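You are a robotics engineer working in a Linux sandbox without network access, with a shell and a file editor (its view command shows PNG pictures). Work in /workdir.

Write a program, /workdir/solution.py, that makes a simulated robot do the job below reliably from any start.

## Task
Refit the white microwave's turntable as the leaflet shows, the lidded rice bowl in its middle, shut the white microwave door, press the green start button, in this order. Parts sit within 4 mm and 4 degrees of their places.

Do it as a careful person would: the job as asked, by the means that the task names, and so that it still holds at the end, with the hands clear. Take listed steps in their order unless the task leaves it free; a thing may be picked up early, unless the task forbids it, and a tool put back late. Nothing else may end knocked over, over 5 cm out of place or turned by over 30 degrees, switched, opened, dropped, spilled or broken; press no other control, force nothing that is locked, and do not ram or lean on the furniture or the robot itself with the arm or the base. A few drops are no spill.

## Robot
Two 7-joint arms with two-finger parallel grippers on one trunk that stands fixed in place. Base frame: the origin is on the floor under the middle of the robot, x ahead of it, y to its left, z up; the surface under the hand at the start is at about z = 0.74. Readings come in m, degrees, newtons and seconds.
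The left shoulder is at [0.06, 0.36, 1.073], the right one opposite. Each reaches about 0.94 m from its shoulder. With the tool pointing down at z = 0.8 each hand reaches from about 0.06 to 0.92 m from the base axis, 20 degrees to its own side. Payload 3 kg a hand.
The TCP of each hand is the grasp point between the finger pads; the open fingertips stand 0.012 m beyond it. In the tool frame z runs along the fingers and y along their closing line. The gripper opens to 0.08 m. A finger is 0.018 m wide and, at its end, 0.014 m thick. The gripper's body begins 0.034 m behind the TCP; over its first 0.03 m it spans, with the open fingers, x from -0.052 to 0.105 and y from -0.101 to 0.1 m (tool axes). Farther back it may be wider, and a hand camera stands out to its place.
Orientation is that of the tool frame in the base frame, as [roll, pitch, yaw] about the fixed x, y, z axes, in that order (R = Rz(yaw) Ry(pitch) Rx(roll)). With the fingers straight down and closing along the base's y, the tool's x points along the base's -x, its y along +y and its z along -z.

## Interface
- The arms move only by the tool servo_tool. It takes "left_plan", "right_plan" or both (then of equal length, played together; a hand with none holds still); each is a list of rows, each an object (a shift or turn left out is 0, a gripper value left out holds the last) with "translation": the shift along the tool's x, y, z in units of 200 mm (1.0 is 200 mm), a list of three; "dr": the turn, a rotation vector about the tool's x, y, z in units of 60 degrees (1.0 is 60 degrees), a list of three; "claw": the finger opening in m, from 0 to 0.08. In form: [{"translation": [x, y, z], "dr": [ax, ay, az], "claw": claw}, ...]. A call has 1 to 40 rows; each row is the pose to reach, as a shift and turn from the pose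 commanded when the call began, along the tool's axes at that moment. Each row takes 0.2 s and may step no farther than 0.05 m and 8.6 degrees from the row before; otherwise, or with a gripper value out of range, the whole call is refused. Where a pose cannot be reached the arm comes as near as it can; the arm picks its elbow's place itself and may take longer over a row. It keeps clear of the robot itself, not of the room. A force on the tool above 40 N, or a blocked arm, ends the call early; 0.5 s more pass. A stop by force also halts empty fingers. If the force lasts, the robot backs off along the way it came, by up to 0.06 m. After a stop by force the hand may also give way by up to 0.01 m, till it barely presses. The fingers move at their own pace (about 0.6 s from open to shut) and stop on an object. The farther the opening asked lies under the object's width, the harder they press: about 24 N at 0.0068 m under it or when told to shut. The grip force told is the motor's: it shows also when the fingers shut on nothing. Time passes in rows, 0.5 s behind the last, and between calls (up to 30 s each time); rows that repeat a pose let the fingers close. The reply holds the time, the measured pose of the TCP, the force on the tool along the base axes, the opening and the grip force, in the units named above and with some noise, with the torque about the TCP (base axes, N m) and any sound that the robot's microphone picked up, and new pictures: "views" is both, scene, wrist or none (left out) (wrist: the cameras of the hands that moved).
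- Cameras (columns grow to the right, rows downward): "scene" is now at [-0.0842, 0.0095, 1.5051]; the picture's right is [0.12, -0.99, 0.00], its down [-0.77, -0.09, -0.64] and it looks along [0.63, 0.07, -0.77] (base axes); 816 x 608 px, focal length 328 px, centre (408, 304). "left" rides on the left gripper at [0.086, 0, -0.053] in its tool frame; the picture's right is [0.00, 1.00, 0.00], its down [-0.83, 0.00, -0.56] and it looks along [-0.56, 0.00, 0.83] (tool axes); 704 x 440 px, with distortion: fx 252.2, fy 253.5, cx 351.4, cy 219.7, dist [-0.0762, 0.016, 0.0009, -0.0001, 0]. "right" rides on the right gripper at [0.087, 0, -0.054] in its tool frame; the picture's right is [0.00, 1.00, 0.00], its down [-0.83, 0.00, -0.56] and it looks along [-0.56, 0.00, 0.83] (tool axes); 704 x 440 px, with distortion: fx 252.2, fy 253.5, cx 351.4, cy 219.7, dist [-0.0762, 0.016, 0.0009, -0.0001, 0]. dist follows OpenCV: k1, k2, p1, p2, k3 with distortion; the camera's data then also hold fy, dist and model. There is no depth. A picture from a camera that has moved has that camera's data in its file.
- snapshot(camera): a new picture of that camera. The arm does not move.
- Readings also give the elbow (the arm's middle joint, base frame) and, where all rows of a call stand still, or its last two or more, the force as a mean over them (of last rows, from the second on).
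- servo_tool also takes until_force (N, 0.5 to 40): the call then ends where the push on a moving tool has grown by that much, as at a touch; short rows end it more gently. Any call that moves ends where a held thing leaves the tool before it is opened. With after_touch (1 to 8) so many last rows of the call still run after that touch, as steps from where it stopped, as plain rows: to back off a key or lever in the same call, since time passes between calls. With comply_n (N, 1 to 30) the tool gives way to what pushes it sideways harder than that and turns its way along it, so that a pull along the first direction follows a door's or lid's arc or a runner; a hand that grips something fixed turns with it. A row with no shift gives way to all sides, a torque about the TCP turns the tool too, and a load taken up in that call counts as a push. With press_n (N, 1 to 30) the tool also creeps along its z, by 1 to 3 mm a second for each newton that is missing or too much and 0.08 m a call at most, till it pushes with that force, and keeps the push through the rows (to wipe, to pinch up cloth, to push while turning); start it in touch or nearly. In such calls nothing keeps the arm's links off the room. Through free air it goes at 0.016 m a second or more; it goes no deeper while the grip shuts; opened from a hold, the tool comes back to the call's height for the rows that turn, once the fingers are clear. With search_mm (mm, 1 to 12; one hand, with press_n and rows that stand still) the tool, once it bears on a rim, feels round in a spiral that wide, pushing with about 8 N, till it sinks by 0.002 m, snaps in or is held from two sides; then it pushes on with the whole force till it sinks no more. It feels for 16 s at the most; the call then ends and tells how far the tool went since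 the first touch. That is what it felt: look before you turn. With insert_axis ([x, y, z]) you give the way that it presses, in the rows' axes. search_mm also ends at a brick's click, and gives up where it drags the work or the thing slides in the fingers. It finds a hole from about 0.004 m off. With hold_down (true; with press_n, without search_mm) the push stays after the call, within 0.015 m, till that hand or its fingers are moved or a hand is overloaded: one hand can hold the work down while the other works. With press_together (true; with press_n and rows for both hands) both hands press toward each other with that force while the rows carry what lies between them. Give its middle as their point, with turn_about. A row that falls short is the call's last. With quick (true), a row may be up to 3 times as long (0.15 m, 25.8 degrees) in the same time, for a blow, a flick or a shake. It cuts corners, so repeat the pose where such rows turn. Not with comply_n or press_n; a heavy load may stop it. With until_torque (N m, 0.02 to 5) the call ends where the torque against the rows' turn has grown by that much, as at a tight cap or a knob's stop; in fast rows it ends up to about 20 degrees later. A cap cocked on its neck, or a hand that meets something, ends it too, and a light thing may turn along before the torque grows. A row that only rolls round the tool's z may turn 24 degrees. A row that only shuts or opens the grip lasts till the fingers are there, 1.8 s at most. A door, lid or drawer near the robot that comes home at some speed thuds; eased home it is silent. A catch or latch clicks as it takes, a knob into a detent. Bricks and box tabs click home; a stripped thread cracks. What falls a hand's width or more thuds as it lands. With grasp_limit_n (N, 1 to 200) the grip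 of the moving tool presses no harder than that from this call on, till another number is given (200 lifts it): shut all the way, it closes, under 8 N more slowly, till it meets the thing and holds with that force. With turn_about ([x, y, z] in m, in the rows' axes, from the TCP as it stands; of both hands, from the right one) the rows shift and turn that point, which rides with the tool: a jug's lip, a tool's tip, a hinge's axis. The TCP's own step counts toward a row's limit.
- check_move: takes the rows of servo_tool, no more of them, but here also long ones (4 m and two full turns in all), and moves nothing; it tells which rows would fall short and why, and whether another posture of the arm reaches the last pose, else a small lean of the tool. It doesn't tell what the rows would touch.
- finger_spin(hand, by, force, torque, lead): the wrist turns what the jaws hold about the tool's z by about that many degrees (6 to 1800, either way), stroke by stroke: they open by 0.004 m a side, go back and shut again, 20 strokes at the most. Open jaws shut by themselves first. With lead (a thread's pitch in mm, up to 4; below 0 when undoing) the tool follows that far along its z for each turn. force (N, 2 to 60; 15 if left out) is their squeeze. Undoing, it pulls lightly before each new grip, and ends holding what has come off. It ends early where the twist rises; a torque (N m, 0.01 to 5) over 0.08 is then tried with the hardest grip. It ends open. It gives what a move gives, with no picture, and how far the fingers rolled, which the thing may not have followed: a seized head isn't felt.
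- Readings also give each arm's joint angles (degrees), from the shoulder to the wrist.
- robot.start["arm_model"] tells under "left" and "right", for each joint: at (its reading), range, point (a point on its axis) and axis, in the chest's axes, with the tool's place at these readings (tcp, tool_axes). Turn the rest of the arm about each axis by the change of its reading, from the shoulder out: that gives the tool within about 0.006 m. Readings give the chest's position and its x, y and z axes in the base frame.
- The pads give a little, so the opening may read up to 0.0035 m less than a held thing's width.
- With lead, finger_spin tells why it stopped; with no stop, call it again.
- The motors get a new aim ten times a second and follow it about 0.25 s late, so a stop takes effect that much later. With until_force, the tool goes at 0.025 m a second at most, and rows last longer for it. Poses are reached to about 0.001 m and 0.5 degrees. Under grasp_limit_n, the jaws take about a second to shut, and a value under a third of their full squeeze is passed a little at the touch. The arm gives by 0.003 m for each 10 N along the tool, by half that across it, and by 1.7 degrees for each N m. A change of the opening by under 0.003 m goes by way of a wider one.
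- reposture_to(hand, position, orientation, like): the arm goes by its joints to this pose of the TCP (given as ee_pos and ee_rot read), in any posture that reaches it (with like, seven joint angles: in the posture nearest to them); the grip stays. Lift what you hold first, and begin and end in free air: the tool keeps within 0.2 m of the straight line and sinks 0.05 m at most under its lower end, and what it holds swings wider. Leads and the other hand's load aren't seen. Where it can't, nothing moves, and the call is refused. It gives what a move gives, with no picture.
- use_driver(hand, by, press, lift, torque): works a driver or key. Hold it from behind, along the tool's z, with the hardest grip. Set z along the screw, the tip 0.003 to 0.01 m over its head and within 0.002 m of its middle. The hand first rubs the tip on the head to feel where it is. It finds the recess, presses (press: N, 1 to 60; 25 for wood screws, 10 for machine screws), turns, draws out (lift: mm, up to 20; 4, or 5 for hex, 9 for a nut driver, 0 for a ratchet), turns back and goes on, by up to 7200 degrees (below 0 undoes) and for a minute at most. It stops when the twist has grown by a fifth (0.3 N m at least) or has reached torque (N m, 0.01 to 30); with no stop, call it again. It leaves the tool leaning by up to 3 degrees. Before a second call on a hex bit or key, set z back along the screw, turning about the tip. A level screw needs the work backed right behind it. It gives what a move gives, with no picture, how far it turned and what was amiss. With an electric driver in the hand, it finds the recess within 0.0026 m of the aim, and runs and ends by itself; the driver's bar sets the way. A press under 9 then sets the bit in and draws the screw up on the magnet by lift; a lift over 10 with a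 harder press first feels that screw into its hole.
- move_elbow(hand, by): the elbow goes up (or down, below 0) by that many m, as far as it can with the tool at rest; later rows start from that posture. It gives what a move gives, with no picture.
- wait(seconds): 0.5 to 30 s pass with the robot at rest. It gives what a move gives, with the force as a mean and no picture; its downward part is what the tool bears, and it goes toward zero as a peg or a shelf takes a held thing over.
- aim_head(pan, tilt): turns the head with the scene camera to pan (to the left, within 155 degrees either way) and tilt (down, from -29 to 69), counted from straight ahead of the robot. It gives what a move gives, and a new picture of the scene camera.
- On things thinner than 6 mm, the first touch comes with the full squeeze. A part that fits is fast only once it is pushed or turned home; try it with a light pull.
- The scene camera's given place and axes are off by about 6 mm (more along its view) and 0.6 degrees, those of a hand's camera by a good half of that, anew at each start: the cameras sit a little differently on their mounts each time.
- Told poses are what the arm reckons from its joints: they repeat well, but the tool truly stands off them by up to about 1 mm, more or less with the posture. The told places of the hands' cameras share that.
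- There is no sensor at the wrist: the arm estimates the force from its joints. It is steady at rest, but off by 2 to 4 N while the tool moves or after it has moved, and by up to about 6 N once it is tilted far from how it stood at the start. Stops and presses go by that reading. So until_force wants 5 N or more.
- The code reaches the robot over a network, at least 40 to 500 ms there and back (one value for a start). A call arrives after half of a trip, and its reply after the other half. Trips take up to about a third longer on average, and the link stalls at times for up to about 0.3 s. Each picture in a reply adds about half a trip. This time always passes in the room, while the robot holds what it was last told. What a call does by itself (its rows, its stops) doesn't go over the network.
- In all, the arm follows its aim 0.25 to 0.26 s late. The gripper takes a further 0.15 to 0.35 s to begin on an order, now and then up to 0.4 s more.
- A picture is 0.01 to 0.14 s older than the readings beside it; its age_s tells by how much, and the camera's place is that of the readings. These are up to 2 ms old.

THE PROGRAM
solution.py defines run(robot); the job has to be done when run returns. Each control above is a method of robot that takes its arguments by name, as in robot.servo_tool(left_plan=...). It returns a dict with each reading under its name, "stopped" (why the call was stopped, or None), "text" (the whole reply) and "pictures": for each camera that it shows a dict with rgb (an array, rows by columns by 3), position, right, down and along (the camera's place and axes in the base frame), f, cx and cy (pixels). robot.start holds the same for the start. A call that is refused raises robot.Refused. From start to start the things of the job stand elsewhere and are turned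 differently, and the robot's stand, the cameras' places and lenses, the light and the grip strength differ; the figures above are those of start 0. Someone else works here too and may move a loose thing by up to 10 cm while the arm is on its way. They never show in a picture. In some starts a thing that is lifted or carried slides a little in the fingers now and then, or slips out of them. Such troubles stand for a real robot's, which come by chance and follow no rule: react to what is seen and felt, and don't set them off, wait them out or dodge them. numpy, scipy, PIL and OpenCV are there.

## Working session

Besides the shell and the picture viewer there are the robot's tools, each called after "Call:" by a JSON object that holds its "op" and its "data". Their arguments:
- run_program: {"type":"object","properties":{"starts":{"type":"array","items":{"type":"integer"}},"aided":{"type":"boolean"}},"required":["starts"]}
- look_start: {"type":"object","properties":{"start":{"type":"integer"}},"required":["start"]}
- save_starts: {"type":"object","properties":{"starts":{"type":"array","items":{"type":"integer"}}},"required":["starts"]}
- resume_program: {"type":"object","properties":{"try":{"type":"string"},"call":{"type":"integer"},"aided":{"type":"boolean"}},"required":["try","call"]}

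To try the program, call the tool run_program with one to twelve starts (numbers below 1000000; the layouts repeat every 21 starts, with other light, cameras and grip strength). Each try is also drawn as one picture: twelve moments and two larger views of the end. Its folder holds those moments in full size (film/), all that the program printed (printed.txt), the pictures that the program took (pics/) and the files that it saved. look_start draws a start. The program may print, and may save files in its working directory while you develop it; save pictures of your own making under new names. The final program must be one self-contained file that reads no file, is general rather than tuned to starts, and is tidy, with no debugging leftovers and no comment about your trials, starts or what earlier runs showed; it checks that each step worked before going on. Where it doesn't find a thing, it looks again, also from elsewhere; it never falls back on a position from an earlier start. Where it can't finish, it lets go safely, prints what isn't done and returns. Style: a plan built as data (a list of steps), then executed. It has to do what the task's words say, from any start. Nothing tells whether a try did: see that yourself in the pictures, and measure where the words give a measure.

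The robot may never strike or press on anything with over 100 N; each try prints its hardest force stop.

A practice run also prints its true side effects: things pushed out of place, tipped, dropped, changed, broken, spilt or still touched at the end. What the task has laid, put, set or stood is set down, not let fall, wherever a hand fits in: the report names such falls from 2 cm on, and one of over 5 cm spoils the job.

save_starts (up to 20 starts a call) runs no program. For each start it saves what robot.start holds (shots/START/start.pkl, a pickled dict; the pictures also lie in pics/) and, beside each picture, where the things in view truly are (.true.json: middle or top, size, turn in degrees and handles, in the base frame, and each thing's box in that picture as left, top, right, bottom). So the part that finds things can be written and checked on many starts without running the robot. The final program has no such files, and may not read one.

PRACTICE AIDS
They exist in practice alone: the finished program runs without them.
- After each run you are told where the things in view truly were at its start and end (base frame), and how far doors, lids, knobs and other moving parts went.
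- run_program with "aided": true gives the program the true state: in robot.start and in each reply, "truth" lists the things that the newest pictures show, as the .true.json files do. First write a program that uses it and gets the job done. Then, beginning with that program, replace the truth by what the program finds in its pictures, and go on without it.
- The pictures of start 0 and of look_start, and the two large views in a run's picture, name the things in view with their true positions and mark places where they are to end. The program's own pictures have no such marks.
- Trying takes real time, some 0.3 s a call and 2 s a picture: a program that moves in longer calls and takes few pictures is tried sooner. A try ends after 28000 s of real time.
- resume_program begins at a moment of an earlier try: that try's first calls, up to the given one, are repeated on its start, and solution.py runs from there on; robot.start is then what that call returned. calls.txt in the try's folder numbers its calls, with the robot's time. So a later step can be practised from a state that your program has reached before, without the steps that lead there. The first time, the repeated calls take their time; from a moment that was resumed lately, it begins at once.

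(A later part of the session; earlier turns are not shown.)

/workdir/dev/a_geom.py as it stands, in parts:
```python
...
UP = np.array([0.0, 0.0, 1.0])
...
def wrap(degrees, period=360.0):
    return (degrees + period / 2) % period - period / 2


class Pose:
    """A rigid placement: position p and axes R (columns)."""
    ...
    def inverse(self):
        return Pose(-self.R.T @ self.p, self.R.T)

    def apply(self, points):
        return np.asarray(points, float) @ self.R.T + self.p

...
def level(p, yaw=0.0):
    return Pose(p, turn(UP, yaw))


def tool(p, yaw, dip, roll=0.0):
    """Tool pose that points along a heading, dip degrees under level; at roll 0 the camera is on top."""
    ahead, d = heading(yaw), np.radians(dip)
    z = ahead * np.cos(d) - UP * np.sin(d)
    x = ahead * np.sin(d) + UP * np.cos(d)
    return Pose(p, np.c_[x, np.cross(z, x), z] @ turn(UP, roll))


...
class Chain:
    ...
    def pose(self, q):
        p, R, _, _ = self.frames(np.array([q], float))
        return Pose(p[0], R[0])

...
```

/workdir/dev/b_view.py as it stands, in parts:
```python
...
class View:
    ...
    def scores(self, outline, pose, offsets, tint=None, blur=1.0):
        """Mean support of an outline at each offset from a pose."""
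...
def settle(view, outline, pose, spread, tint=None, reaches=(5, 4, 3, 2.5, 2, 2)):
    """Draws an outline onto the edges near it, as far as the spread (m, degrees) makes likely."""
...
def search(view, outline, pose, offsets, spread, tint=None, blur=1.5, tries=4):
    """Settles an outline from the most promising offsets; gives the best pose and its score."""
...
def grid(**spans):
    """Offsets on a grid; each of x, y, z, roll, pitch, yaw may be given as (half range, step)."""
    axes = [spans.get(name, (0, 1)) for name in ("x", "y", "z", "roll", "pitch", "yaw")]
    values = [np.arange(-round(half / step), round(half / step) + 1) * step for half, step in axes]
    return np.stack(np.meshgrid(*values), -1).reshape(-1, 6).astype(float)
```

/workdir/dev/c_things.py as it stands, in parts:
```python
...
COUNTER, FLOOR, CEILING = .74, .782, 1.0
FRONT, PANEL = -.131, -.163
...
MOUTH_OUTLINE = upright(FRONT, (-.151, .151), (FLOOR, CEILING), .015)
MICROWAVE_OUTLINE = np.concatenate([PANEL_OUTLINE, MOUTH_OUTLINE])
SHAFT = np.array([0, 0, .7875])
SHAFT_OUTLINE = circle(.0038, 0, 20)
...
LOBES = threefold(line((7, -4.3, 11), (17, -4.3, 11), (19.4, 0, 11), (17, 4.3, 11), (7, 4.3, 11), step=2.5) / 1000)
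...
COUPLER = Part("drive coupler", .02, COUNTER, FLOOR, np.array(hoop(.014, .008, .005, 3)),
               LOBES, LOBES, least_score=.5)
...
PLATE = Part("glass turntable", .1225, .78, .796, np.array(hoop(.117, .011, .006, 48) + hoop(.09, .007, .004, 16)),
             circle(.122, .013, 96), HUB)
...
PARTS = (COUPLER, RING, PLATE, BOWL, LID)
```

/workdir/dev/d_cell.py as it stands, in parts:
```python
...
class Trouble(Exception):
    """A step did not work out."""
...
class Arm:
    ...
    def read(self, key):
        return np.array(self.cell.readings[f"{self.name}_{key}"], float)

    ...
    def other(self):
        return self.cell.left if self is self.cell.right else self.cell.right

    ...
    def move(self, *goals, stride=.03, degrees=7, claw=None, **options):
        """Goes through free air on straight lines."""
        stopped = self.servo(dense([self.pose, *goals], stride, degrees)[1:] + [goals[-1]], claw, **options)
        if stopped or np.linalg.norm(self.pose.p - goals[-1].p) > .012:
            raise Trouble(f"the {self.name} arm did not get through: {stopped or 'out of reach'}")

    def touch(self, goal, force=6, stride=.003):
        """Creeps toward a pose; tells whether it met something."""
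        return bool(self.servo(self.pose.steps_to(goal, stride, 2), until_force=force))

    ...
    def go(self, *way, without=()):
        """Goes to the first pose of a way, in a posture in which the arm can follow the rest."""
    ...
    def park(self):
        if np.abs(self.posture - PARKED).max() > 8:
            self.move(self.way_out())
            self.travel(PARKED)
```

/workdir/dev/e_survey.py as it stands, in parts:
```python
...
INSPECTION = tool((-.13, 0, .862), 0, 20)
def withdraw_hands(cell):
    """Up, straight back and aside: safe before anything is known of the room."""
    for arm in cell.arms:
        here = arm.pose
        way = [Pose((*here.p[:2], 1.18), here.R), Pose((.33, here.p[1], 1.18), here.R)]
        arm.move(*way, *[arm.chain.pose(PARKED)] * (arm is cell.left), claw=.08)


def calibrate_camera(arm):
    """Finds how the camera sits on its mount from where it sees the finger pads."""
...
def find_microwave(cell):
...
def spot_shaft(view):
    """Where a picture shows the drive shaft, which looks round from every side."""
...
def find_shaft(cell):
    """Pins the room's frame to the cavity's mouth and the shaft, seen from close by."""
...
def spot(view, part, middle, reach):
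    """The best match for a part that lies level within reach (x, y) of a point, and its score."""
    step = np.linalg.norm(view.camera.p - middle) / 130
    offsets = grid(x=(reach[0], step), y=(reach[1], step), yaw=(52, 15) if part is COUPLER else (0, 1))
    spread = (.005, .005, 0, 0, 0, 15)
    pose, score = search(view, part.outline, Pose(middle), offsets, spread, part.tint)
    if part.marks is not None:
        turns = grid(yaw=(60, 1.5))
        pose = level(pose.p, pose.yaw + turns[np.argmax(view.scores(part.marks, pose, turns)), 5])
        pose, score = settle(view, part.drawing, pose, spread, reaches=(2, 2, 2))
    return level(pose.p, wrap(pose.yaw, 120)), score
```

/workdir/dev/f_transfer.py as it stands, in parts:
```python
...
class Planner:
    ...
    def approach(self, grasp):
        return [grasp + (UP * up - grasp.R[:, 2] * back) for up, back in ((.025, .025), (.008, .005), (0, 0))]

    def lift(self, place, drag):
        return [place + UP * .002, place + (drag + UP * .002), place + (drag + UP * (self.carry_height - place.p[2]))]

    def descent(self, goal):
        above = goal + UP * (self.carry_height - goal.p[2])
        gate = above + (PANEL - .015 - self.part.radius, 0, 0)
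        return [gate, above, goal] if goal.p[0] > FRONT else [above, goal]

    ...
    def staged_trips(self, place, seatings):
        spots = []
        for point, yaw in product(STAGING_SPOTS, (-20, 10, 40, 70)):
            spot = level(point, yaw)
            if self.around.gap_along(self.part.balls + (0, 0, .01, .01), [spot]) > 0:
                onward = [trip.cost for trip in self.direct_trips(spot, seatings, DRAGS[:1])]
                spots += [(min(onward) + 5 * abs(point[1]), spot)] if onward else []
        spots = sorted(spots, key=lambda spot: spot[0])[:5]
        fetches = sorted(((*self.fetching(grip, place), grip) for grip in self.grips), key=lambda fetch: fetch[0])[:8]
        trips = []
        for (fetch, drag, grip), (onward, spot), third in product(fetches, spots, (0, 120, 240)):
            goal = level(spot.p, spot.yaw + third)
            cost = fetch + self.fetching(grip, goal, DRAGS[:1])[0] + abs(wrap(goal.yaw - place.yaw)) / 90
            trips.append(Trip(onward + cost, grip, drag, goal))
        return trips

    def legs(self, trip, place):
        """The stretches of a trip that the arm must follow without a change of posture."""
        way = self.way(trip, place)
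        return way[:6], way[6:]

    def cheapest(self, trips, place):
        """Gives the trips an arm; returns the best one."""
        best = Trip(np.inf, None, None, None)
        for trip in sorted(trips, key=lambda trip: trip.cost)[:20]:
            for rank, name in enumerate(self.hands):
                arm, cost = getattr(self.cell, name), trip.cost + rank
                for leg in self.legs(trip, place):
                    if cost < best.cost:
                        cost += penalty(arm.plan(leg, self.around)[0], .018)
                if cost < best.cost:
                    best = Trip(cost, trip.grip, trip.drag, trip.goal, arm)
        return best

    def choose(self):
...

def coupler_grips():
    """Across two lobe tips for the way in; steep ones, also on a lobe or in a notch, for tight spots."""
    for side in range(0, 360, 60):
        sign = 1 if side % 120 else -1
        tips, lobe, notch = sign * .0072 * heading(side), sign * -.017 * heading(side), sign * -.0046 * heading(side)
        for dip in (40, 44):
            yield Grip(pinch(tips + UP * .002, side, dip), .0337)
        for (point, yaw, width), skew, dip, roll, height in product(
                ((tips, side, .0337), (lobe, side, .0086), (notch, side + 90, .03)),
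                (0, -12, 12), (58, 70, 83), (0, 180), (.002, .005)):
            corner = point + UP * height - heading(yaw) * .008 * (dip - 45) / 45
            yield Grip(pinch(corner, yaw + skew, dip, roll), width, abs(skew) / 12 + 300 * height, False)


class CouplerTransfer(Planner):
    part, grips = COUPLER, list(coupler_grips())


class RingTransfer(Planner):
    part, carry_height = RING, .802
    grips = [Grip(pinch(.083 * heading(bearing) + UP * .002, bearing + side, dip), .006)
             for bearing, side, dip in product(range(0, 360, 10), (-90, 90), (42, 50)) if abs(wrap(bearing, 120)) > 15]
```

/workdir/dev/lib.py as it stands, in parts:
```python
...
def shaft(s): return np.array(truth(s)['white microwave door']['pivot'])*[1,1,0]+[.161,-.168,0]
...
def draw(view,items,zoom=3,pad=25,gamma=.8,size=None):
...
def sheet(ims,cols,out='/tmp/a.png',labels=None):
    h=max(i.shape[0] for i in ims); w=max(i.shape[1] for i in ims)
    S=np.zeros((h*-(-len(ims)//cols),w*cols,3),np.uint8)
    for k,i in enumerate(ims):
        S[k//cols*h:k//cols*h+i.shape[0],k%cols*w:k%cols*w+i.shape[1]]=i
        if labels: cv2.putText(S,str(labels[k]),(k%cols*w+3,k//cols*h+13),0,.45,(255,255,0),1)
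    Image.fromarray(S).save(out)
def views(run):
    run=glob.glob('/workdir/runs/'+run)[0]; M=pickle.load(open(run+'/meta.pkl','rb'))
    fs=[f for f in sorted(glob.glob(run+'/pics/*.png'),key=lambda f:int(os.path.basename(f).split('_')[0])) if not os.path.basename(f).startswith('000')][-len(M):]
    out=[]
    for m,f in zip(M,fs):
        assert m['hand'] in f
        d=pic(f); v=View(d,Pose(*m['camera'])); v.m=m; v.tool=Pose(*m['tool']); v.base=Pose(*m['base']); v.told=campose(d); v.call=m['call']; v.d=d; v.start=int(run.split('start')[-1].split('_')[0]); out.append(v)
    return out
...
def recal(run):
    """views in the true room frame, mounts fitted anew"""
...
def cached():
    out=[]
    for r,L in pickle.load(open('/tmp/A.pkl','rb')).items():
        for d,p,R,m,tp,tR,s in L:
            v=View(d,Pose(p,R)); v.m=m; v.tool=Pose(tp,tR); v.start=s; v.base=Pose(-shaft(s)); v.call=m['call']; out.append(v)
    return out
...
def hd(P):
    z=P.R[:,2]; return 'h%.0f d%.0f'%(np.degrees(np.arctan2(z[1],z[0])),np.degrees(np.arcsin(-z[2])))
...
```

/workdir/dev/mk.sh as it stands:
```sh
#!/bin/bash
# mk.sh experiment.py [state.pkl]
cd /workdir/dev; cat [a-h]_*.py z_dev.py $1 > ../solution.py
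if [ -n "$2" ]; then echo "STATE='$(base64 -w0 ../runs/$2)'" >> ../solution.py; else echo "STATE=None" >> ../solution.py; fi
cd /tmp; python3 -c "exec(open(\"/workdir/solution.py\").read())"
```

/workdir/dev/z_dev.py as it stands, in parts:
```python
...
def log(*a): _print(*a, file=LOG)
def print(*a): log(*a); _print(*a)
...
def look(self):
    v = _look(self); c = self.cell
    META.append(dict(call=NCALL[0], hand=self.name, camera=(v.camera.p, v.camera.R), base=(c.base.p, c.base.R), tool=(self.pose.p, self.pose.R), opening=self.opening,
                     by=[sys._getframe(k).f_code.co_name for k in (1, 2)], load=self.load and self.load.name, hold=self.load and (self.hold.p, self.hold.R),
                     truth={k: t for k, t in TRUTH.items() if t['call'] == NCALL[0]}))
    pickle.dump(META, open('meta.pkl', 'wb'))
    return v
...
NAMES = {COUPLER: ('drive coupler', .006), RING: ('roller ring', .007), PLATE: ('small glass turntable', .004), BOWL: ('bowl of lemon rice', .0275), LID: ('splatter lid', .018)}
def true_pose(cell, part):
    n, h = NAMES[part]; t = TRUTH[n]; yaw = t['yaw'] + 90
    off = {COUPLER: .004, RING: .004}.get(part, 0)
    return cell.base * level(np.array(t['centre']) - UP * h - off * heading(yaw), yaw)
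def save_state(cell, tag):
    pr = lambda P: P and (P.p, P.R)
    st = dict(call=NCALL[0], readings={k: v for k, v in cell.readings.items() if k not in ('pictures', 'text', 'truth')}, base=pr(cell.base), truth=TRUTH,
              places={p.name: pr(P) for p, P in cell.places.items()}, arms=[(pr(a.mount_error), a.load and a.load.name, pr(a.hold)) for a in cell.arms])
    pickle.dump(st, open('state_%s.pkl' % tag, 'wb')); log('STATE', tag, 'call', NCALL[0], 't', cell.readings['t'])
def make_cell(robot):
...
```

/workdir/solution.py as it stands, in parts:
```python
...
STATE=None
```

```bash
cd /workdir/dev; cat >> e_survey.py <<'E'


OVERVIEWS = [tool((-.33, -.17, 1.0), 0, 50), tool((-.33, -.05, .93), 0, 45), tool((-.3, -.3, .95), -10, 50),
             tool((-.36, -.12, .9), 0, 30), tool((-.24, -.4, .97), -20, 50)]


def survey(cell, view, parts):
    """Notes where a picture shows parts that wait outside the microwave; returns those that it shows."""
    seen = []
    for part in parts:
        middle, reach = ((-.12, -.43), (.2, .14)) if part is PLATE else ((-.24, -.14), (.15, .33))
        place, score = spot(view, part, np.array([*middle, part.rest]), reach)
        log('survey', part.name, place.p, round(place.yaw), round(float(score), 2), err(cell, part, place))
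        if score > part.least_score:
            cell.places[part] = place
            seen.append(part)
    return seen


def find(cell, part):
    """Looks over the counter, from one place after another, till the part is seen."""
    arm = cell.right
    arm.other.park()
    arm.grip(.08)
    for vantage in OVERVIEWS:
        arm.go(vantage)
        if part in survey(cell, arm.look(), PARTS[PARTS.index(part):]):
            return
    raise Trouble(f"the {part.name} was not found")
E
python3 - <<'E'
s=open('e_survey.py').read()
s=s.replace("    return level(pose.p, wrap(pose.yaw, 120)), score","    return level(pose.p, 0 if part.marks is None else wrap(pose.yaw, 120)), score")
open('e_survey.py','w').write(s)
s=open('f_transfer.py').read()
s=s.replace('''            goal = level(spot.p, spot.yaw + third)
''','''            goal = level(spot.p, spot.yaw + third)
''').replace("for trip in sorted(trips, key=lambda trip: trip.cost)[:20]:","for trip in sorted((trip for trip in trips if trip.cost < np.inf), key=lambda trip: trip.cost)[:20]:")
a=s.index('def coupler_grips')
open('g_parts.py','w').write('''

# ---------------------------------------------------------------- handling the parts

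class Transfer(Planner):
    """Takes a part up, carries it and sets it down."""

    arm = grip = None

    def run(self, trip):
        self.arm, self.grip = trip.arm, trip.grip
        self.fetch(trip)
        self.arm.go(*self.holding(*self.descent(trip.goal)), without=PARTS[:PARTS.index(self.part)])
        if trip.goal.p[0] > FRONT:
            self.seat(trip.goal)
        else:
            self.lower(trip.goal)
        self.release()

    def holding(self, *places):
        """Tool poses that have the held part at some places."""
        return [place * self.arm.hold.inverse() for place in places]

    def confirm(self, place):
        """Looks at the part from close by and gives its exact place."""
        seen, score = spot(self.arm.look(), self.part, place.p, (.012, .012))
        turned = wrap(seen.yaw - place.yaw, 120)
        log('confirm', seen.p - place.p, round(turned), round(float(score), 2), err(self.cell, self.part, seen))
        if score < .7 * self.part.least_score or abs(turned) > 20:
            raise Trouble(f"the {self.part.name} is no longer where it was")
        return level(seen.p, place.yaw + turned)

    def fetch(self, trip):
        arm, part, grip = self.arm, self.part, self.grip
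        place = self.cell.places[part]
        arm.other.park()
        arm.go(*self.legs(trip, place)[0], without=[part])
        place = self.confirm(place)
        arm.grip(grip.opening)
        arm.move(self.approach(place * grip.pose)[1], stride=.015)
        place = self.cell.places[part] = self.confirm(place)
        if arm.touch(place * grip.pose):
            raise Trouble(f"the fingers met something on their way to the {part.name}")
        arm.grip(0)
        if abs(arm.opening - grip.width) > .005:
            raise Trouble(f"the fingers missed the {part.name}")
        arm.load, arm.hold = part, arm.pose.inverse() * self.cell.places.pop(part)
        arm.move(*self.holding(*self.lift(place, trip.drag)), stride=.015)
        self.check_load(arm.look())

    def check_load(self, view):
        """Sees how the part sits in the fingers."""
        arm, part, span = self.arm, self.part, (.008, .001)
        seen, score = search(view, part.drawing, arm.pose * arm.hold, grid(x=span, y=span, yaw=(16, 4)),
                             (.002, .002, .002, 2, 2, 3), part.tint)
        log('load', seen.p - (arm.pose * arm.hold).p, 'tilt', round(seen.tilt, 1), round(float(score), 2), err(self.cell, part, seen))
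        if arm.opening < self.grip.width - .005 or score < .6 * part.least_score:
            raise Trouble(f"the {part.name} has slipped")
        arm.hold = arm.pose.inverse() * seen

    def bring(self, point):
        """The tool pose that shifts the held part to a point."""
        return self.arm.pose + (point - (self.arm.pose * self.arm.hold).p)

    def lower(self, goal):
        """Lets the part down till it bears; returns how far above the goal it then is."""
        self.arm.move(self.bring(goal.p + UP * .013), stride=.015)
        self.arm.touch(self.bring(goal.p - UP * .003), stride=.0015)
        return (self.arm.pose * self.arm.hold).p[2] - goal.p[2]

    def release(self):
        arm = self.arm
        arm.grip(self.grip.opening)
        self.cell.places[self.part], arm.load = arm.pose * arm.hold, None
        arm.move(*self.approach(arm.pose)[1::-1], stride=.012)


'''+s[a:].replace('(Planner)','(Transfer)').replace('''list(coupler_grips())
''','''list(coupler_grips())

    def seat(self, goal):
        arm = self.arm
        arm.move(*self.holding(goal + (-.03, 0, .02)))
        view = arm.look()
        self.check_load(view)
        goal = goal + (spot_shaft(view) - SHAFT)
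        log('goal', goal.p)
        arm.move(self.bring(goal.p + UP * .018), stride=.015)
        log('height', self.lower(goal))
        self.check_load(arm.look())
'''))
open('f_transfer.py','w').write(s[:a].rstrip()+'\n')
s=open('z_dev.py').read()
s+='''def err(cell, part, P):
    t = TRUTH.get(NAMES[part][0])
    if not t: return ''
    T = true_pose(cell, part)
    return 'ERR %s %.0f true %s yaw %.0f tilt %s%s' % (((P.p - T.p) * 1e3).round(1), wrap(P.yaw - T.yaw, 120), T.p.round(3), T.yaw, t['tilt'], '' if t['call'] == NCALL[0] else ' (old)')
def begin(robot):
    cell = make_cell(robot)
    if not STATE:
        withdraw_hands(cell)
        for a in cell.arms: calibrate_camera(a)
        find_microwave(cell); find(cell, COUPLER); find_shaft(cell)
        if TRUTH: print('frame err', cell.base.apply(np.array(TRUTH['white microwave door']['pivot']) * (1, 1, 0) + (.161, -.168, 0)) * 1e3, round(cell.base.yaw, 2))
        save_state(cell, 'begin')
    return cell
'''
open('z_dev.py','w').write(s)
E
cat > x1.py <<'E'
def run(robot):
    cell=begin(robot)
    for k in range(3):
        find(cell,COUPLER)
        t=CouplerTransfer(cell); trip=t.choose(); t.run(trip)
        if trip.goal.p[0]>FRONT: break
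    a=cell.right; a.other.park(); a.grip(.08); a.go(INSPECTION); v=a.look()
    P,sc=spot(v,COUPLER,np.array([0,0,FLOOR]),(.02,.02)); print(P.p,P.yaw,sc,err(cell,COUPLER,P))
    save_state(cell,'coupler')
E
./mk.sh x1.py
```

```text
(no output)
```

Call:
{"op": "run_program", "data": {"starts": [1], "aided": true}}

```text
start 1: the program ran to its end; ended at 131 s after 67 calls; force stops 0; side effects: none; picture: runs/017_start1/film.png
truly, at the start (base frame, m): roller ring middle [0.495, 0.232, 0.747], turned -84.0 degrees; small glass turntable middle [0.638, -0.291, 0.784], turned -93.0 degrees; bowl of lemon rice middle [0.442, 0.026, 0.767], turned -90.0 degrees; splatter lid middle [0.544, -0.112, 0.758], turned -93.0 degrees; drive coupler middle [0.533, 0.124, 0.746], turned -86.0 degrees; white microwave door middle [0.402, 0.315, 0.89], turned to 90.0 degrees (shut 0.0, open 90.0); green start button middle [0.566, -0.085, 0.812], slid to -0.0 (shut 0.0, open 0.003); turntable leaflet middle [0.766, 0.098, 1.153], turned -93.0 degrees; white microwave time dial middle [0.559, -0.063, 0.89], turned to 0.0 degrees (shut 0.0, open 300.0); red stop button middle [0.566, -0.041, 0.812], slid to -0.0 (shut 0.0, open 0.003); drying stand middle [0.638, -0.291, 0.76], turned -93.0 degrees
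truly, at the end (base frame, m): roller ring middle [0.495, 0.232, 0.747], turned -84.0 degrees; small glass turntable middle [0.638, -0.291, 0.784], turned -93.0 degrees; bowl of lemon rice middle [0.442, 0.026, 0.767], turned -90.0 degrees; splatter lid middle [0.544, -0.112, 0.758], turned -93.0 degrees; drive coupler middle [0.729, 0.157, 0.789], turned 149.0 degrees; white microwave door middle [0.402, 0.315, 0.89], turned to 90.0 degrees (shut 0.0, open 90.0); green start button middle [0.566, -0.085, 0.812], slid to -0.0 (shut 0.0, open 0.003); red stop button middle [0.566, -0.041, 0.812], slid to -0.0 (shut 0.0, open 0.003); white microwave time dial middle [0.559, -0.063, 0.89], turned to 0.0 degrees (shut 0.0, open 300.0); turntable leaflet middle [0.766, 0.098, 1.153], turned -93.0 degrees
truly, parts that move: white microwave door turns from 0 (shut) to 90 (open) degrees: 90 at the start, 90 to 90 on the way, 90 at the end; green start button slides from 0 (shut) to 3 (open) mm: -0 at the start, -0 to -0 on the way, -0 at the end; white microwave time dial turns from 0 (shut) to 300 (open) degrees: 0 at the start, 0 to 0 on the way, 0 at the end; red stop button slides from 0 (shut) to 3 (open) mm: -0 at the start, -0 to -0 on the way, -0 at the end; turntable drive shaft turns from 0 (shut) to 90 (open) degrees: 0 at the start, 0 to 0.2 on the way, 0.2 at the end
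frame err [ 0.2683 -4.9357  0.0697] 0.63
[-0.0069  0.0034  0.782 ] 1.611564724835894 0.5055635 ERR [-7.3  7.9 -1.1] 2 true [ 0.    -0.005  0.783] yaw -120 tilt 0
```

```bash
cd /workdir/runs/017_start1; cut -c1-190 log.txt
```

```text
  #1 l serv t6 [0.3084 0.3603 1.3114] h0 d90 F [ 0.6 -1.2 -2.1] o0.0799 g0 q [-20, -51, 10, 125, 8, 106, 78]  
  #2 r serv t9 [ 0.3298 -0.2306  1.1793] h90 d90 F [-0.7  0.2  0.1] o0.0799 g0 q [14, -49, 8, 144, 6, 84, 19]  
  #5 r serv t12 [ 0.3303 -0.2002  1.15  ] h180 d90 F [ 0.9  1.  -1. ] o0.0799 g0 q [15, -46, 12, 147, 9, 79, 22]  
  #7 l serv t15 [-0.4269  0.1991  1.3114] h0 d90 F [-0.4 -0.3 -1. ] o0.0799 g0 q [-20, -51, 9, 125, 8, 106, 78]  
  #8 l repo t17 [-0.4263  0.1985  1.3113] h0 d90 F [-1.1 -0.2  0.7] o0.0799 g0 q [0, -50, 0, 125, 0, 105, 90] off 0 
  #9 r serv t18 [-0.4035 -0.3616  1.1503] h-180 d90 F [ 1.   0.8 -1. ] o0.0799 g0 q [15, -46, 12, 147, 9, 79, 22]  
  #10 r serv t24 [-0.3303 -0.1699  1.    ] h0 d50 F [-0.3 -0.9  2.8] o0.0799 g0 q [30, -10, 19, 147, -63, 30, -78]  
survey drive coupler [-0.2065 -0.0365  0.74  ] 5 0.76 ERR [-0.9  0.4 -0.1] 1 true [-0.206 -0.037  0.74 ] yaw 4 tilt 0
survey roller ring [-0.244   0.0706  0.74  ] 5 0.52 ERR [-0.1 -0.2 -0.1] -1 true [-0.244  0.071  0.74 ] yaw 6 tilt 0
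survey glass turntable [-0.0977 -0.45    0.78  ] -3 0.41 ERR [-2.4  1.3 -0.1] -0 true [-0.095 -0.451  0.78 ] yaw -3 tilt 0
survey rice bowl [-0.2935 -0.1347  0.74  ] 0 0.79 ERR [-1.3  0.2  0.4] -0 true [-0.292 -0.135  0.74 ] yaw 0 tilt 0
survey lid [-0.1926 -0.2728  0.74  ] 0 0.59 ERR [-2.7 -0.3 -0.1] 3 true [-0.19  -0.273  0.74 ] yaw -3 tilt 0
  #12 r serv t30 [-0.3304 -0.1698  1.    ] h-0 d50 F [ 0.  -0.8  3. ] o0.0799 g0 q [30, -10, 19, 147, -63, 30, -78]  
  #13 r repo t32 [-0.2708 -0.1201  0.8675] h-7 d37 F [-2.2 -1.1  2.9] o0.0799 g0 q [16, 26, 39, 129, -101, 57, -66] off 2 
  #14 r repo t34 [-0.1694 -0.0398  0.8619] h0 d20 F [-2.  -1.1  3.1] o0.0799 g0 q [2, 60, 58, 111, -138, 83, -53] off 4 
  #15 r serv t36 [-0.1304 -0.0004  0.8626] h0 d20 F [-2.1 -0.8  3.7] o0.0799 g0 q [8, 65, 56, 98, -139, 80, -58]  
  #17 r serv t38 [-0.015  -0.0001  0.8245] h-0 d30 F [-2.  -0.7  3.6] o0.0799 g0 q [10, 79, 56, 70, -134, 62, -74]  
frame err [ 0.2683 -4.9357  0.0697] 0.63
STATE begin call 18 t 37.8
  #19 r serv t40 [-0.0111 -0.005   0.8246] h0 d30 F [-2.2 -1.4  3.5] o0.0799 g0 q [10, 79, 56, 70, -134, 62, -74]  
  #20 r serv t42 [-0.1708 -0.0465  0.8448] h0 d30 F [-2.  -3.   2.4] o0.0799 g0 q [0, 62, 60, 110, -131, 78, -56]  
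  #21 r repo t44 [-0.2724 -0.1076  0.9087] h-3 d45 F [-0.9 -0.6  1.5] o0.0799 g0 q [4, 23, 50, 129, -93, 51, -68] off 2 
  #22 r repo t46 [-0.3304 -0.1697  0.9997] h0 d50 F [-0.5 -0.6  2.7] o0.0799 g0 q [5, -13, 45, 148, -55, 26, -81] off 0 
  #23 r serv t47 [-0.3288 -0.1703  1.0007] h-0 d50 F [-0.9 -2.2  1.9] o0.0799 g0 q [5, -13, 44, 147, -55, 26, -81]  
survey drive coupler [-0.2023 -0.043   0.74  ] 5 0.75 ERR [-0.9  0.4 -0.1] 1 true [-0.201 -0.043  0.74 ] yaw 5 tilt 0
survey roller ring [-0.2406  0.0637  0.74  ] 6 0.5 ERR [-0.1 -0.3 -0.1] -1 true [-0.24   0.064  0.74 ] yaw 7 tilt 0
survey glass turntable [-0.0903 -0.4554  0.78  ] -4 0.4 ERR [-2.5  1.5 -0.1] -2 true [-0.088 -0.457  0.78 ] yaw -2 tilt 0
survey rice bowl [-0.2886 -0.1418  0.74  ] 0 0.78 ERR [-1.4  0.3  0.4] -1 true [-0.287 -0.142  0.74 ] yaw 1 tilt 0
survey lid [-0.1864 -0.2793  0.74  ] 0 0.57 ERR [-2.6 -0.4 -0.1] 2 true [-0.184 -0.279  0.74 ] yaw -2 tilt 0
  #25 r serv t55 [-0.1945 -0.0427  0.8048] h5 d70 F [-1.9 -1.9  1.8] o0.0799 g0 q [12, 49, 38, 102, -72, 40, -91]  
confirm [ 0.0005 -0.0005  0.    ] -1 0.68 ERR [-0.5 -0.1 -0.1] 0 true [-0.201 -0.043  0.74 ] yaw 5 tilt 0
  #27 r serv t58 [-0.1945 -0.0422  0.8046] h5 d70 F [-2.2 -2.3  1.9] o0.0232 g0 q [12, 49, 38, 102, -72, 40, -91]  
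  #28 r serv t59 [-0.1865 -0.0425  0.7693] h4 d70 F [-0.2  0.2  1. ] o0.0232 g0 q [14, 54, 37, 98, -75, 40, -88]  
confirm [-0.0004  0.0002  0.    ] -1 0.5 ERR [-0.9  0.1 -0.1] -1 true [-0.201 -0.043  0.74 ] yaw 5 tilt 0
  #30 r serv t62 [-0.1855 -0.0422  0.7564] h4 d70 F [0.8 1.1 3.1] o0.0232 g0 q [14, 56, 36, 97, -76, 39, -87]  
  #31 r serv t63 [-0.1854 -0.0422  0.7565] h4 d70 F [0.8 0.6 2.6] o0.0089 g21 q [14, 56, 36, 97, -76, 39, -87]  
  #32 r serv t66 [-0.1852 -0.0425  0.8216] h4 d70 F [-1.2  0.9  0.9] o0.0089 g21 q [11, 48, 40, 101, -70, 42, -91]  
load [-0.0004 -0.0001  0.0003] tilt 2.0 0.47 ERR [-1.1 -0.2  0.3] 0 true [-0.201 -0.043  0.805] yaw 6 tilt 0
  #34 r serv t70 [-0.3459 -0.0146  0.8222] h-112 d68 F [-0.1  1.  -0.6] o0.0089 g21 q [29, 48, 36, 92, -30, 73, 9]  
  #35 r serv t72 [-0.3464 -0.0157  0.7692] h-112 d68 F [-0.1  1.2  0.1] o0.0089 g21 q [31, 54, 34, 90, -32, 69, 10]  
  #36 r serv t75 [-0.3456 -0.0147  0.7566] h-112 d68 F [-0.7 -0.2  0. ] o0.0092 g21 q [32, 55, 33, 90, -33, 68, 10]  {'stopped': "stopped in row 11 (right hand): the force on the tool change
  #37 r serv t77 [-0.3455 -0.0147  0.7566] h-112 d68 F [-0.8 -0.2 -0.1] o0.0232 g0 q [32, 55, 33, 90, -33, 68, 10]  
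  #38 r serv t79 [-0.3426 -0.0065  0.805 ] h-112 d68 F [-0.6  0.9 -0.5] o0.0232 g0 q [32, 51, 34, 89, -30, 73, 9]  
  #39 r serv t81 [-0.3426 -0.0065  0.8048] h-112 d68 F [-0.1  0.4 -0.5] o0.0799 g0 q [32, 51, 34, 89, -30, 73, 9]  
  #40 r serv t86 [-0.3305 -0.17    1.0002] h-0 d50 F [-1.3 -1.6  3.2] o0.0799 g0 q [13, -12, 37, 147, -58, 28, -79]  
survey drive coupler [-0.3408  0.0015  0.74  ] 8 0.57 ERR [-1.4  0.5 -0.1] -1 true [-0.339  0.001  0.74 ] yaw -110 tilt 0
survey roller ring [-0.2406  0.0637  0.74  ] 6 0.5 ERR [-0.1 -0.4 -0.1] -1 true [-0.24   0.064  0.74 ] yaw 7 tilt 0
survey glass turntable [-0.0903 -0.4553  0.78  ] -1 0.41 ERR [-2.5  1.6 -0.1] 1 true [-0.088 -0.457  0.78 ] yaw -2 tilt 0
survey rice bowl [-0.2884 -0.1418  0.74  ] 0 0.79 ERR [-1.2  0.3  0.4] -1 true [-0.287 -0.142  0.74 ] yaw 1 tilt 0
survey lid [-0.1863 -0.2793  0.74  ] 0 0.59 ERR [-2.6 -0.3 -0.1] 2 true [-0.184 -0.279  0.74 ] yaw -2 tilt 0
  #42 r serv t93 [-0.3714 -0.0025  0.7973] h8 d40 F [-1.4 -0.6  3.9] o0.0799 g0 q [32, 42, 39, 119, -107, 61, -41]  
confirm [ 0.0005 -0.0007  0.    ] 2 0.72 ERR [-0.9 -0.3 -0.1] 1 true [-0.339  0.001  0.74 ] yaw -110 tilt 0
  #44 r serv t96 [-0.3712 -0.0028  0.7974] h8 d40 F [-1.3  0.2  3.3] o0.0481 g0 q [32, 42, 39, 119, -107, 61, -41]  
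  #45 r serv t97 [-0.3539 -0.0017  0.7679] h10 d40 F [-3.4  0.5  3.2] o0.0481 g0 q [32, 46, 36, 116, -112, 59, -40]  
confirm [ 0.0003 -0.0001  0.    ] -1 0.69 ERR [-0.5 -0.4 -0.1] -0 true [-0.339  0.001  0.74 ] yaw -110 tilt 0
  #47 r serv t99 [-0.3508 -0.0011  0.7563] h10 d40 F [-1.6 -1.1  3.1] o0.0481 g0 q [32, 48, 35, 115, -113, 59, -40]  
  #48 r serv t102 [-0.3508 -0.001   0.7564] h10 d40 F [-1.4 -0.8  2.8] o0.0340 g21 q [32, 48, 35, 115, -113, 59, -40]  
  #49 r serv t104 [-0.3507 -0.0008  0.8214] h10 d40 F [-0.9 -0.6  3.2] o0.0340 g21 q [29, 40, 39, 119, -107, 58, -45]  
load [-0.      0.0005  0.0013] tilt 0.7 0.62 ERR [-0.4 -0.6  1.2] 0 true [-0.339  0.002  0.805] yaw -110 tilt 1
  #51 r serv t106 [-0.3506 -0.0009  0.8214] h10 d40 F [-1.2 -0.7  2.7] o0.0340 g21 q [29, 40, 39, 119, -107, 58, -45]  
  #52 r repo t108 [-0.2429 -0.0252  0.9397] h-4 d22 F [-2.8 -1.9  0.8] o0.0340 g21 q [50, 27, 12, 114, -98, 62, -55] off 0 
  #53 r repo t110 [-0.184  -0.0619  1.1342] h-13 d11 F [-2.2 -3.7  2.1] o0.0340 g21 q [69, 14, -12, 110, -89, 67, -65] off 2 
  #54 r repo t112 [-0.2116 -0.052   0.9055] h-12 d36 F [-0.7 -2.   2.1] o0.0340 g21 q [83, 33, -32, 112, -65, 37, -69] off 2 
  #55 r repo t113 [-0.2091 -0.0405  0.8403] h-0 d41 F [-2.  -3.8  1.4] o0.0340 g21 q [98, 52, -53, 114, -42, 7, -72] off 3 
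  #56 r serv t115 [-0.2091 -0.0004  0.8197] h0 d41 F [-1.8 -1.7  2.6] o0.0340 g21 q [94, 55, -48, 106, -40, 12, -73]  
  #57 r serv t117 [-0.0409 -0.0009  0.8179] h-0 d41 F [-0.7 -0.8  3.3] o0.0340 g20 q [66, 66, -35, 76, -33, 17, -92]  
load [ 0.0002 -0.     -0.0001] tilt 0.9 0.51 ERR [-0.1  0.3  0.5] -2 true [-0.03  -0.001  0.802] yaw -120 tilt 1
goal [ 0.0004 -0.0049  0.782 ]
  #59 r serv t119 [-0.0103 -0.0055  0.8151] h-0 d41 F [-0.6 -1.4  1.5] o0.0340 g21 q [60, 69, -32, 68, -31, 18, -95]  
  #60 r serv t120 [-0.0107 -0.0056  0.8107] h-0 d41 F [-0.4 -1.6  2.6] o0.0340 g21 q [60, 69, -32, 68, -31, 18, -95]  
  #61 r serv t123 [-0.0108 -0.0053  0.7995] h-0 d41 F [ 1.  -1.9  0.8] o0.0340 g21 q [60, 71, -32, 67, -32, 18, -94]  {'stopped': "stopped in row 9 (right hand): the force on the tool change
height 0.002170841670496304
load [-0.0001  0.0003  0.0006] tilt 0.3 0.57 ERR [-0.2 -0.2  1.7] -1 true [ 0.    -0.005  0.783] yaw -120 tilt 1
  #63 r serv t125 [-0.0103 -0.0047  0.8002] h-0 d41 F [-1.2 -0.5  2.4] o0.0478 g0 q [60, 71, -32, 67, -32, 18, -95]  
  #64 r serv t127 [-0.0298 -0.0046  0.8411] h-0 d41 F [-1.5 -2.3  0.7] o0.0478 g0 q [64, 63, -33, 76, -34, 18, -94]  
  #65 r serv t128 [-0.0298 -0.0047  0.8411] h-0 d41 F [-1.2 -2.   0.8] o0.0799 g0 q [64, 63, -33, 76, -34, 18, -94]  
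  #66 r serv t130 [-0.1303  0.0002  0.8624] h1 d20 F [-1.9 -1.6  3.1] o0.0799 g0 q [100, 75, -66, 98, -42, 9, -57]  
[-0.0069  0.0034  0.782 ] 1.611564724835894 0.5055635 ERR [-7.3  7.9 -1.1] 2 true [ 0.    -0.005  0.783] yaw -120 tilt 0
STATE coupler call 67 t 130.2
```

View /workdir/runs/017_start1/film.png

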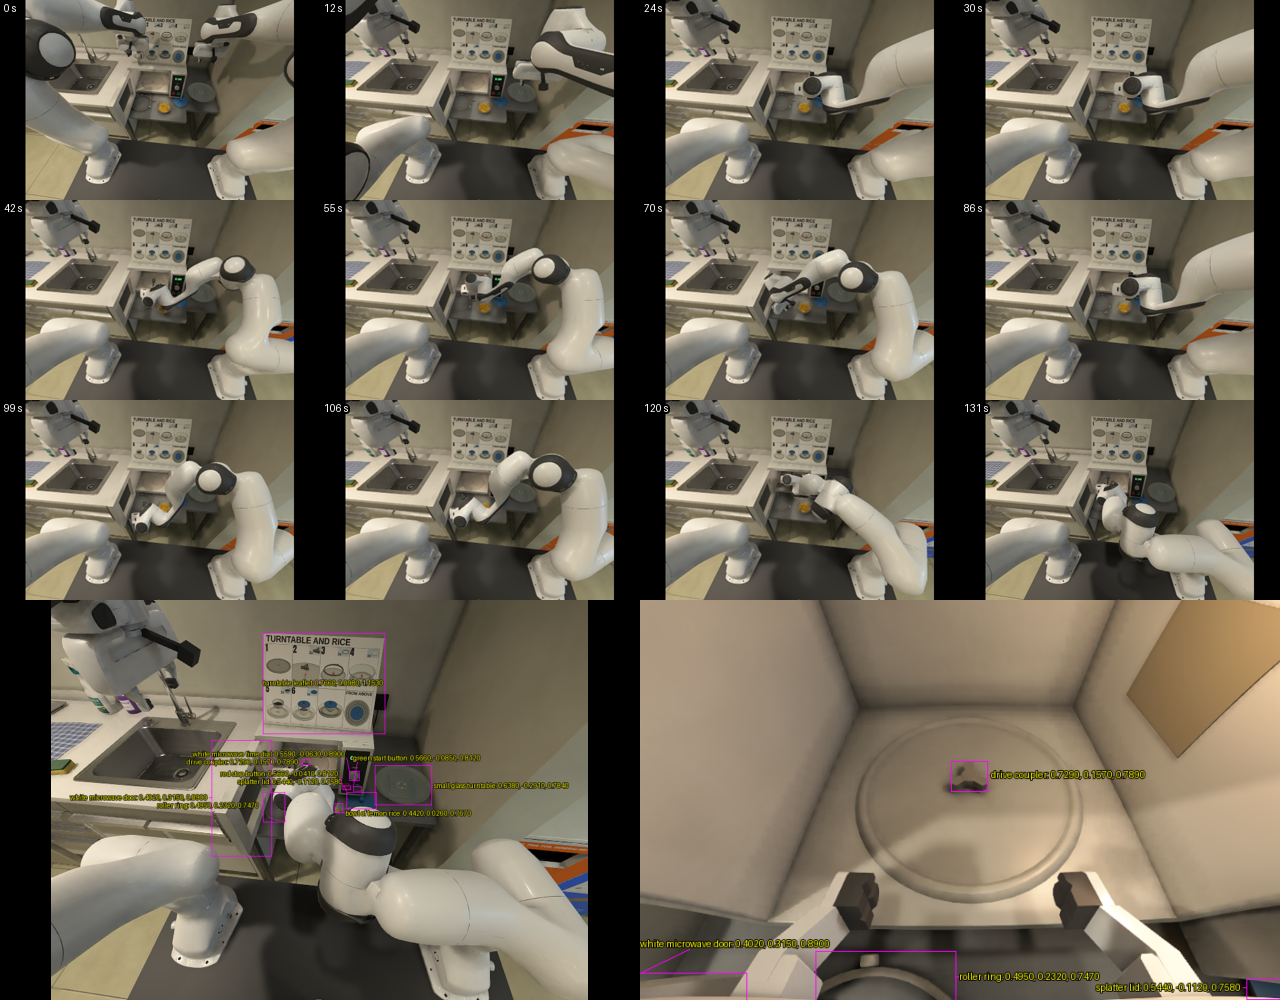

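```bash
cd /workdir/dev; cat > t2.py <<'E'
from lib import *
V={v.call:v for v in recal('017*')}
print(V.keys())
ims=[]
for k in (16,18,58):
    v=V[k]; facing=Pose(SHAFT, Rotation.align_vectors([v.camera.p - SHAFT], [UP])[0].as_matrix())
    ims.append(draw(v,[(SHAFT_OUTLINE,facing),(SHAFT_OUTLINE,Pose(spot_shaft(v),facing.R))],size=(330,330),pad=22))
v=V[67]; ims.append(draw(v,[(LOBES,true_pose(v,COUPLER))],size=(330,330),pad=12))
for k in (29,33,58,62):
    v=V[k]; ims.append(draw(v,[(LOBES,true_pose(v,COUPLER))],size=(330,330),pad=25))
sheet(ims,4)
E
python3 t2.py
```

```text
dict_keys([3, 4, 6, 11, 16, 18, 24, 26, 29, 33, 41, 43, 46, 50, 58, 62, 67])
```

View /tmp/a.png

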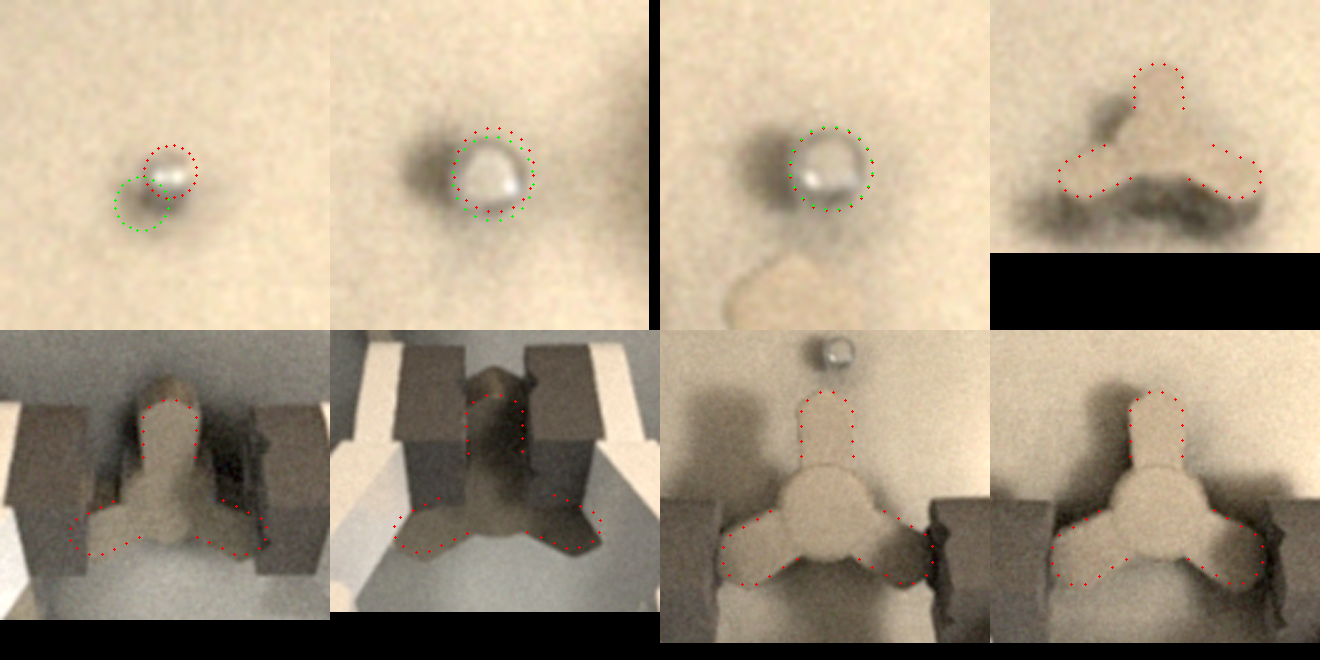

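```bash
cd /workdir/dev; cat > t2.py <<'E'
from lib import *
V={v.call:v for v in views('017*')}
v=V[18]; print(spot_shaft(v), v.base.apply(shaft(1)))
facing=Pose(SHAFT, Rotation.align_vectors([v.camera.p - SHAFT], [UP])[0].as_matrix())
G=grid(x=(.014,.0005),y=(.014,.0005)); S=v.scores(SHAFT_OUTLINE,facing,G)
for i in np.argsort(-S)[:12]: print(G[i,:2],S[i].round(2))
v=V[16]; m,sc=settle(v, MOUTH_OUTLINE, Pose((0, 0, 0)), (.005, .005, 0, 0, 0, 1), reaches=(9, 6, 4, 3, 2)); print(m.p,m.yaw,sc,v.base.yaw)
sheet([draw(v,[(MOUTH_OUTLINE,m)],zoom=1.3,pad=500)],1)
E
python3 t2.py
```

```text
[-0.0039  0.005   0.7875] [-0.0037  0.      0.0001]
[-0.0035  0.006 ] 0.54
[-0.0035  0.0055] 0.54
[-0.003  0.006] 0.54
[-0.003   0.0055] 0.52
[-0.004  0.006] 0.51
[-0.004   0.0055] 0.5
[-0.004  0.005] 0.5
[-0.0045  0.    ] 0.49
[-0.005  -0.0005] 0.48
[-0.0035  0.0065] 0.48
[-0.0025  0.006 ] 0.47
[-0.004   0.0065] 0.47
[-0.0017 -0.0021  0.    ] -0.4484881742541932 0.2504087 0.18005588846481776
```

```bash
cd /workdir/dev; ls /tmp/A.pkl; cat > t2.py <<'E'
from lib import *
from collections import defaultdict
V=cached()+recal('016*')+recal('017*')
R=defaultdict(list)
for v in V:
    m,sc=search(v,MICROWAVE_OUTLINE,Pose((0,0,0)),grid(x=(.01,.002),y=(.01,.002),yaw=(1,.5)),(.005,.005,0,0,0,.5))
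    if sc>.15: R[v.m['hand'],v.call if v.start not in (1,6) else (v.start,v.call)].append((v,np.r_[m.p[:2]*1e3,m.yaw,sc]))
for k,L in R.items():
    A=np.array([l[1] for l in L]); v=L[0][0]
    print(k,len(L),v.tool.p.round(2),hd(v.tool),'mean',A.mean(0).round(2),'max',np.abs(A).max(0).round(2)[:3] if len(L)>1 else '')
E
python3 t2.py
```

```text
/tmp/A.pkl
('left', 3) 3 [-0.43  0.25  1.3 ] h-90 d90 mean [ 1.59 -4.96 -0.2   0.69] max [2.34 7.12 0.3 ]
('left', 5) 3 [-0.43  0.25  1.3 ] h-90 d90 mean [ 1.38 -4.82 -0.16  0.69] max [2.2  7.21 0.2 ]
('right', 7) 3 [-0.43 -0.47  1.3 ] h180 d90 mean [ 1.76 -1.06 -0.34  0.82] max [2.71 2.27 0.45]
('right', 9) 3 [-0.43 -0.47  1.3 ] h180 d90 mean [ 1.59 -0.56 -0.25  0.82] max [2.82 2.25 0.41]
('right', 12) 3 [-0.45 -0.31  1.15] h-135 d90 mean [ 2.25 -0.89 -0.08  0.81] max [2.59 1.8  0.3 ]
('right', 17) 2 [-0.13 -0.    0.86] h-1 d20 mean [ 2.33 -0.71 -0.82  0.19] max [3.09 4.47 1.13]
('right', 26) 2 [-0.24 -0.27  0.8 ] h-1 d35 mean [-5.03 -5.16  0.43  0.25] max [12.41  9.42  0.57]
('right', 29) 1 [-0.32 -0.13  0.84] h9 d40 mean [ 1.03 -0.35 -0.28  0.37] max 
('right', 31) 1 [-0.29  0.    0.84] h9 d45 mean [ 1.04 -1.61 -0.1   0.28] max 
('right', 33) 1 [-0.2  -0.08  0.8 ] h-0 d40 mean [ 1.33  0.36 -0.48  0.26] max 
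('left', 41) 1 [-0.13 -0.    0.86] h-1 d20 mean [ 1.26  4.74 -0.85  0.18] max 
('left', 57) 1 [-0.25 -0.05  0.95] h-1 d10 mean [ 1.    2.15 -0.16  0.67] max 
('right', 19) 1 [-0.25 -0.05  0.95] h0 d10 mean [ 2.93 -3.09 -0.65  0.65] max 
('right', 28) 1 [-0.24  0.    0.84] h10 d45 mean [ 2.74 -3.85 -0.31  0.24] max 
('left', 42) 1 [-0.13  0.    0.86] h-0 d20 mean [-0.07  6.15 -0.53  0.16] max 
('left', 46) 2 [-0.25 -0.05  0.95] h-0 d10 mean [ 1.5  -4.02 -0.36  0.63] max [2.16 4.65 0.42]
('right', 16) 1 [-0.13 -0.    0.86] h0 d20 mean [ 3.6   1.92 -1.01  0.18] max 
('right', 18) 1 [-0.25 -0.05  0.95] h0 d10 mean [ 3.14 -1.94 -0.36  0.66] max 
('right', 27) 1 [-0.23 -0.3   0.8 ] h-0 d35 mean [-3.31  4.61  1.29  0.17] max 
('right', 30) 1 [-0.3  -0.14  0.84] h10 d40 mean [ 3.57 -1.98 -0.13  0.34] max 
('right', 32) 1 [-0.28 -0.    0.84] h10 d45 mean [ 3.27 -3.86 -0.15  0.24] max 
('right', 34) 1 [-0.24 -0.    0.8 ] h-0 d40 mean [ 3.92  3.4  -0.34  0.19] max 
('left', 44) 1 [-0.13 -0.    0.86] h-0 d20 mean [ 2.65  2.72 -0.99  0.17] max 
('right', (6, 4)) 2 [-0.45 -0.33  1.18] h-0 d90 mean [ 6.24 -2.   -0.15  0.82] max [6.24 2.   0.15]
('right', (6, 6)) 2 [-0.45 -0.21  1.15] h-90 d90 mean [ 5.79 -2.11  0.23  0.87] max [5.79 2.11 0.23]
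('right', (6, 43)) 2 [-0.13 -0.    0.86] h0 d20 mean [ 3.13 -3.85 -0.57  0.22] max [3.13 3.85 0.57]
('left', (1, 3)) 1 [-0.42  0.2   1.31] h0 d90 mean [  3.86 -11.76   0.04   0.16] max 
('right', (1, 4)) 1 [-0.4  -0.39  1.18] h90 d90 mean [-0.19  6.22  1.41  0.68] max 
('right', (1, 6)) 1 [-0.4  -0.36  1.15] h180 d90 mean [ 3.56 -1.78 -0.59  0.64] max 
('right', (1, 11)) 1 [-0.33 -0.17  1.  ] h-0 d50 mean [ 1.62 -1.23 -0.46  0.57] max 
('right', (1, 16)) 1 [-0.13 -0.    0.86] h-0 d20 mean [ 2.04  5.92 -1.05  0.16] max 
('right', (1, 24)) 1 [-0.33 -0.16  1.  ] h-1 d50 mean [ 1.26 -1.02 -0.35  0.56] max 
('right', (1, 33)) 1 [-0.19 -0.04  0.82] h4 d70 mean [ 2.61 19.03 -0.12  0.16] max 
('right', (1, 41)) 1 [-0.33 -0.16  1.  ] h-1 d50 mean [ 1.61 -1.16 -0.41  0.57] max 
('right', (1, 50)) 1 [-0.35  0.01  0.82] h9 d40 mean [ 0.13 -0.85  0.75  0.2 ] max 
('right', (1, 67)) 1 [-0.13  0.01  0.86] h-0 d20 mean [ 2.37  4.28 -1.1   0.15] max 
```

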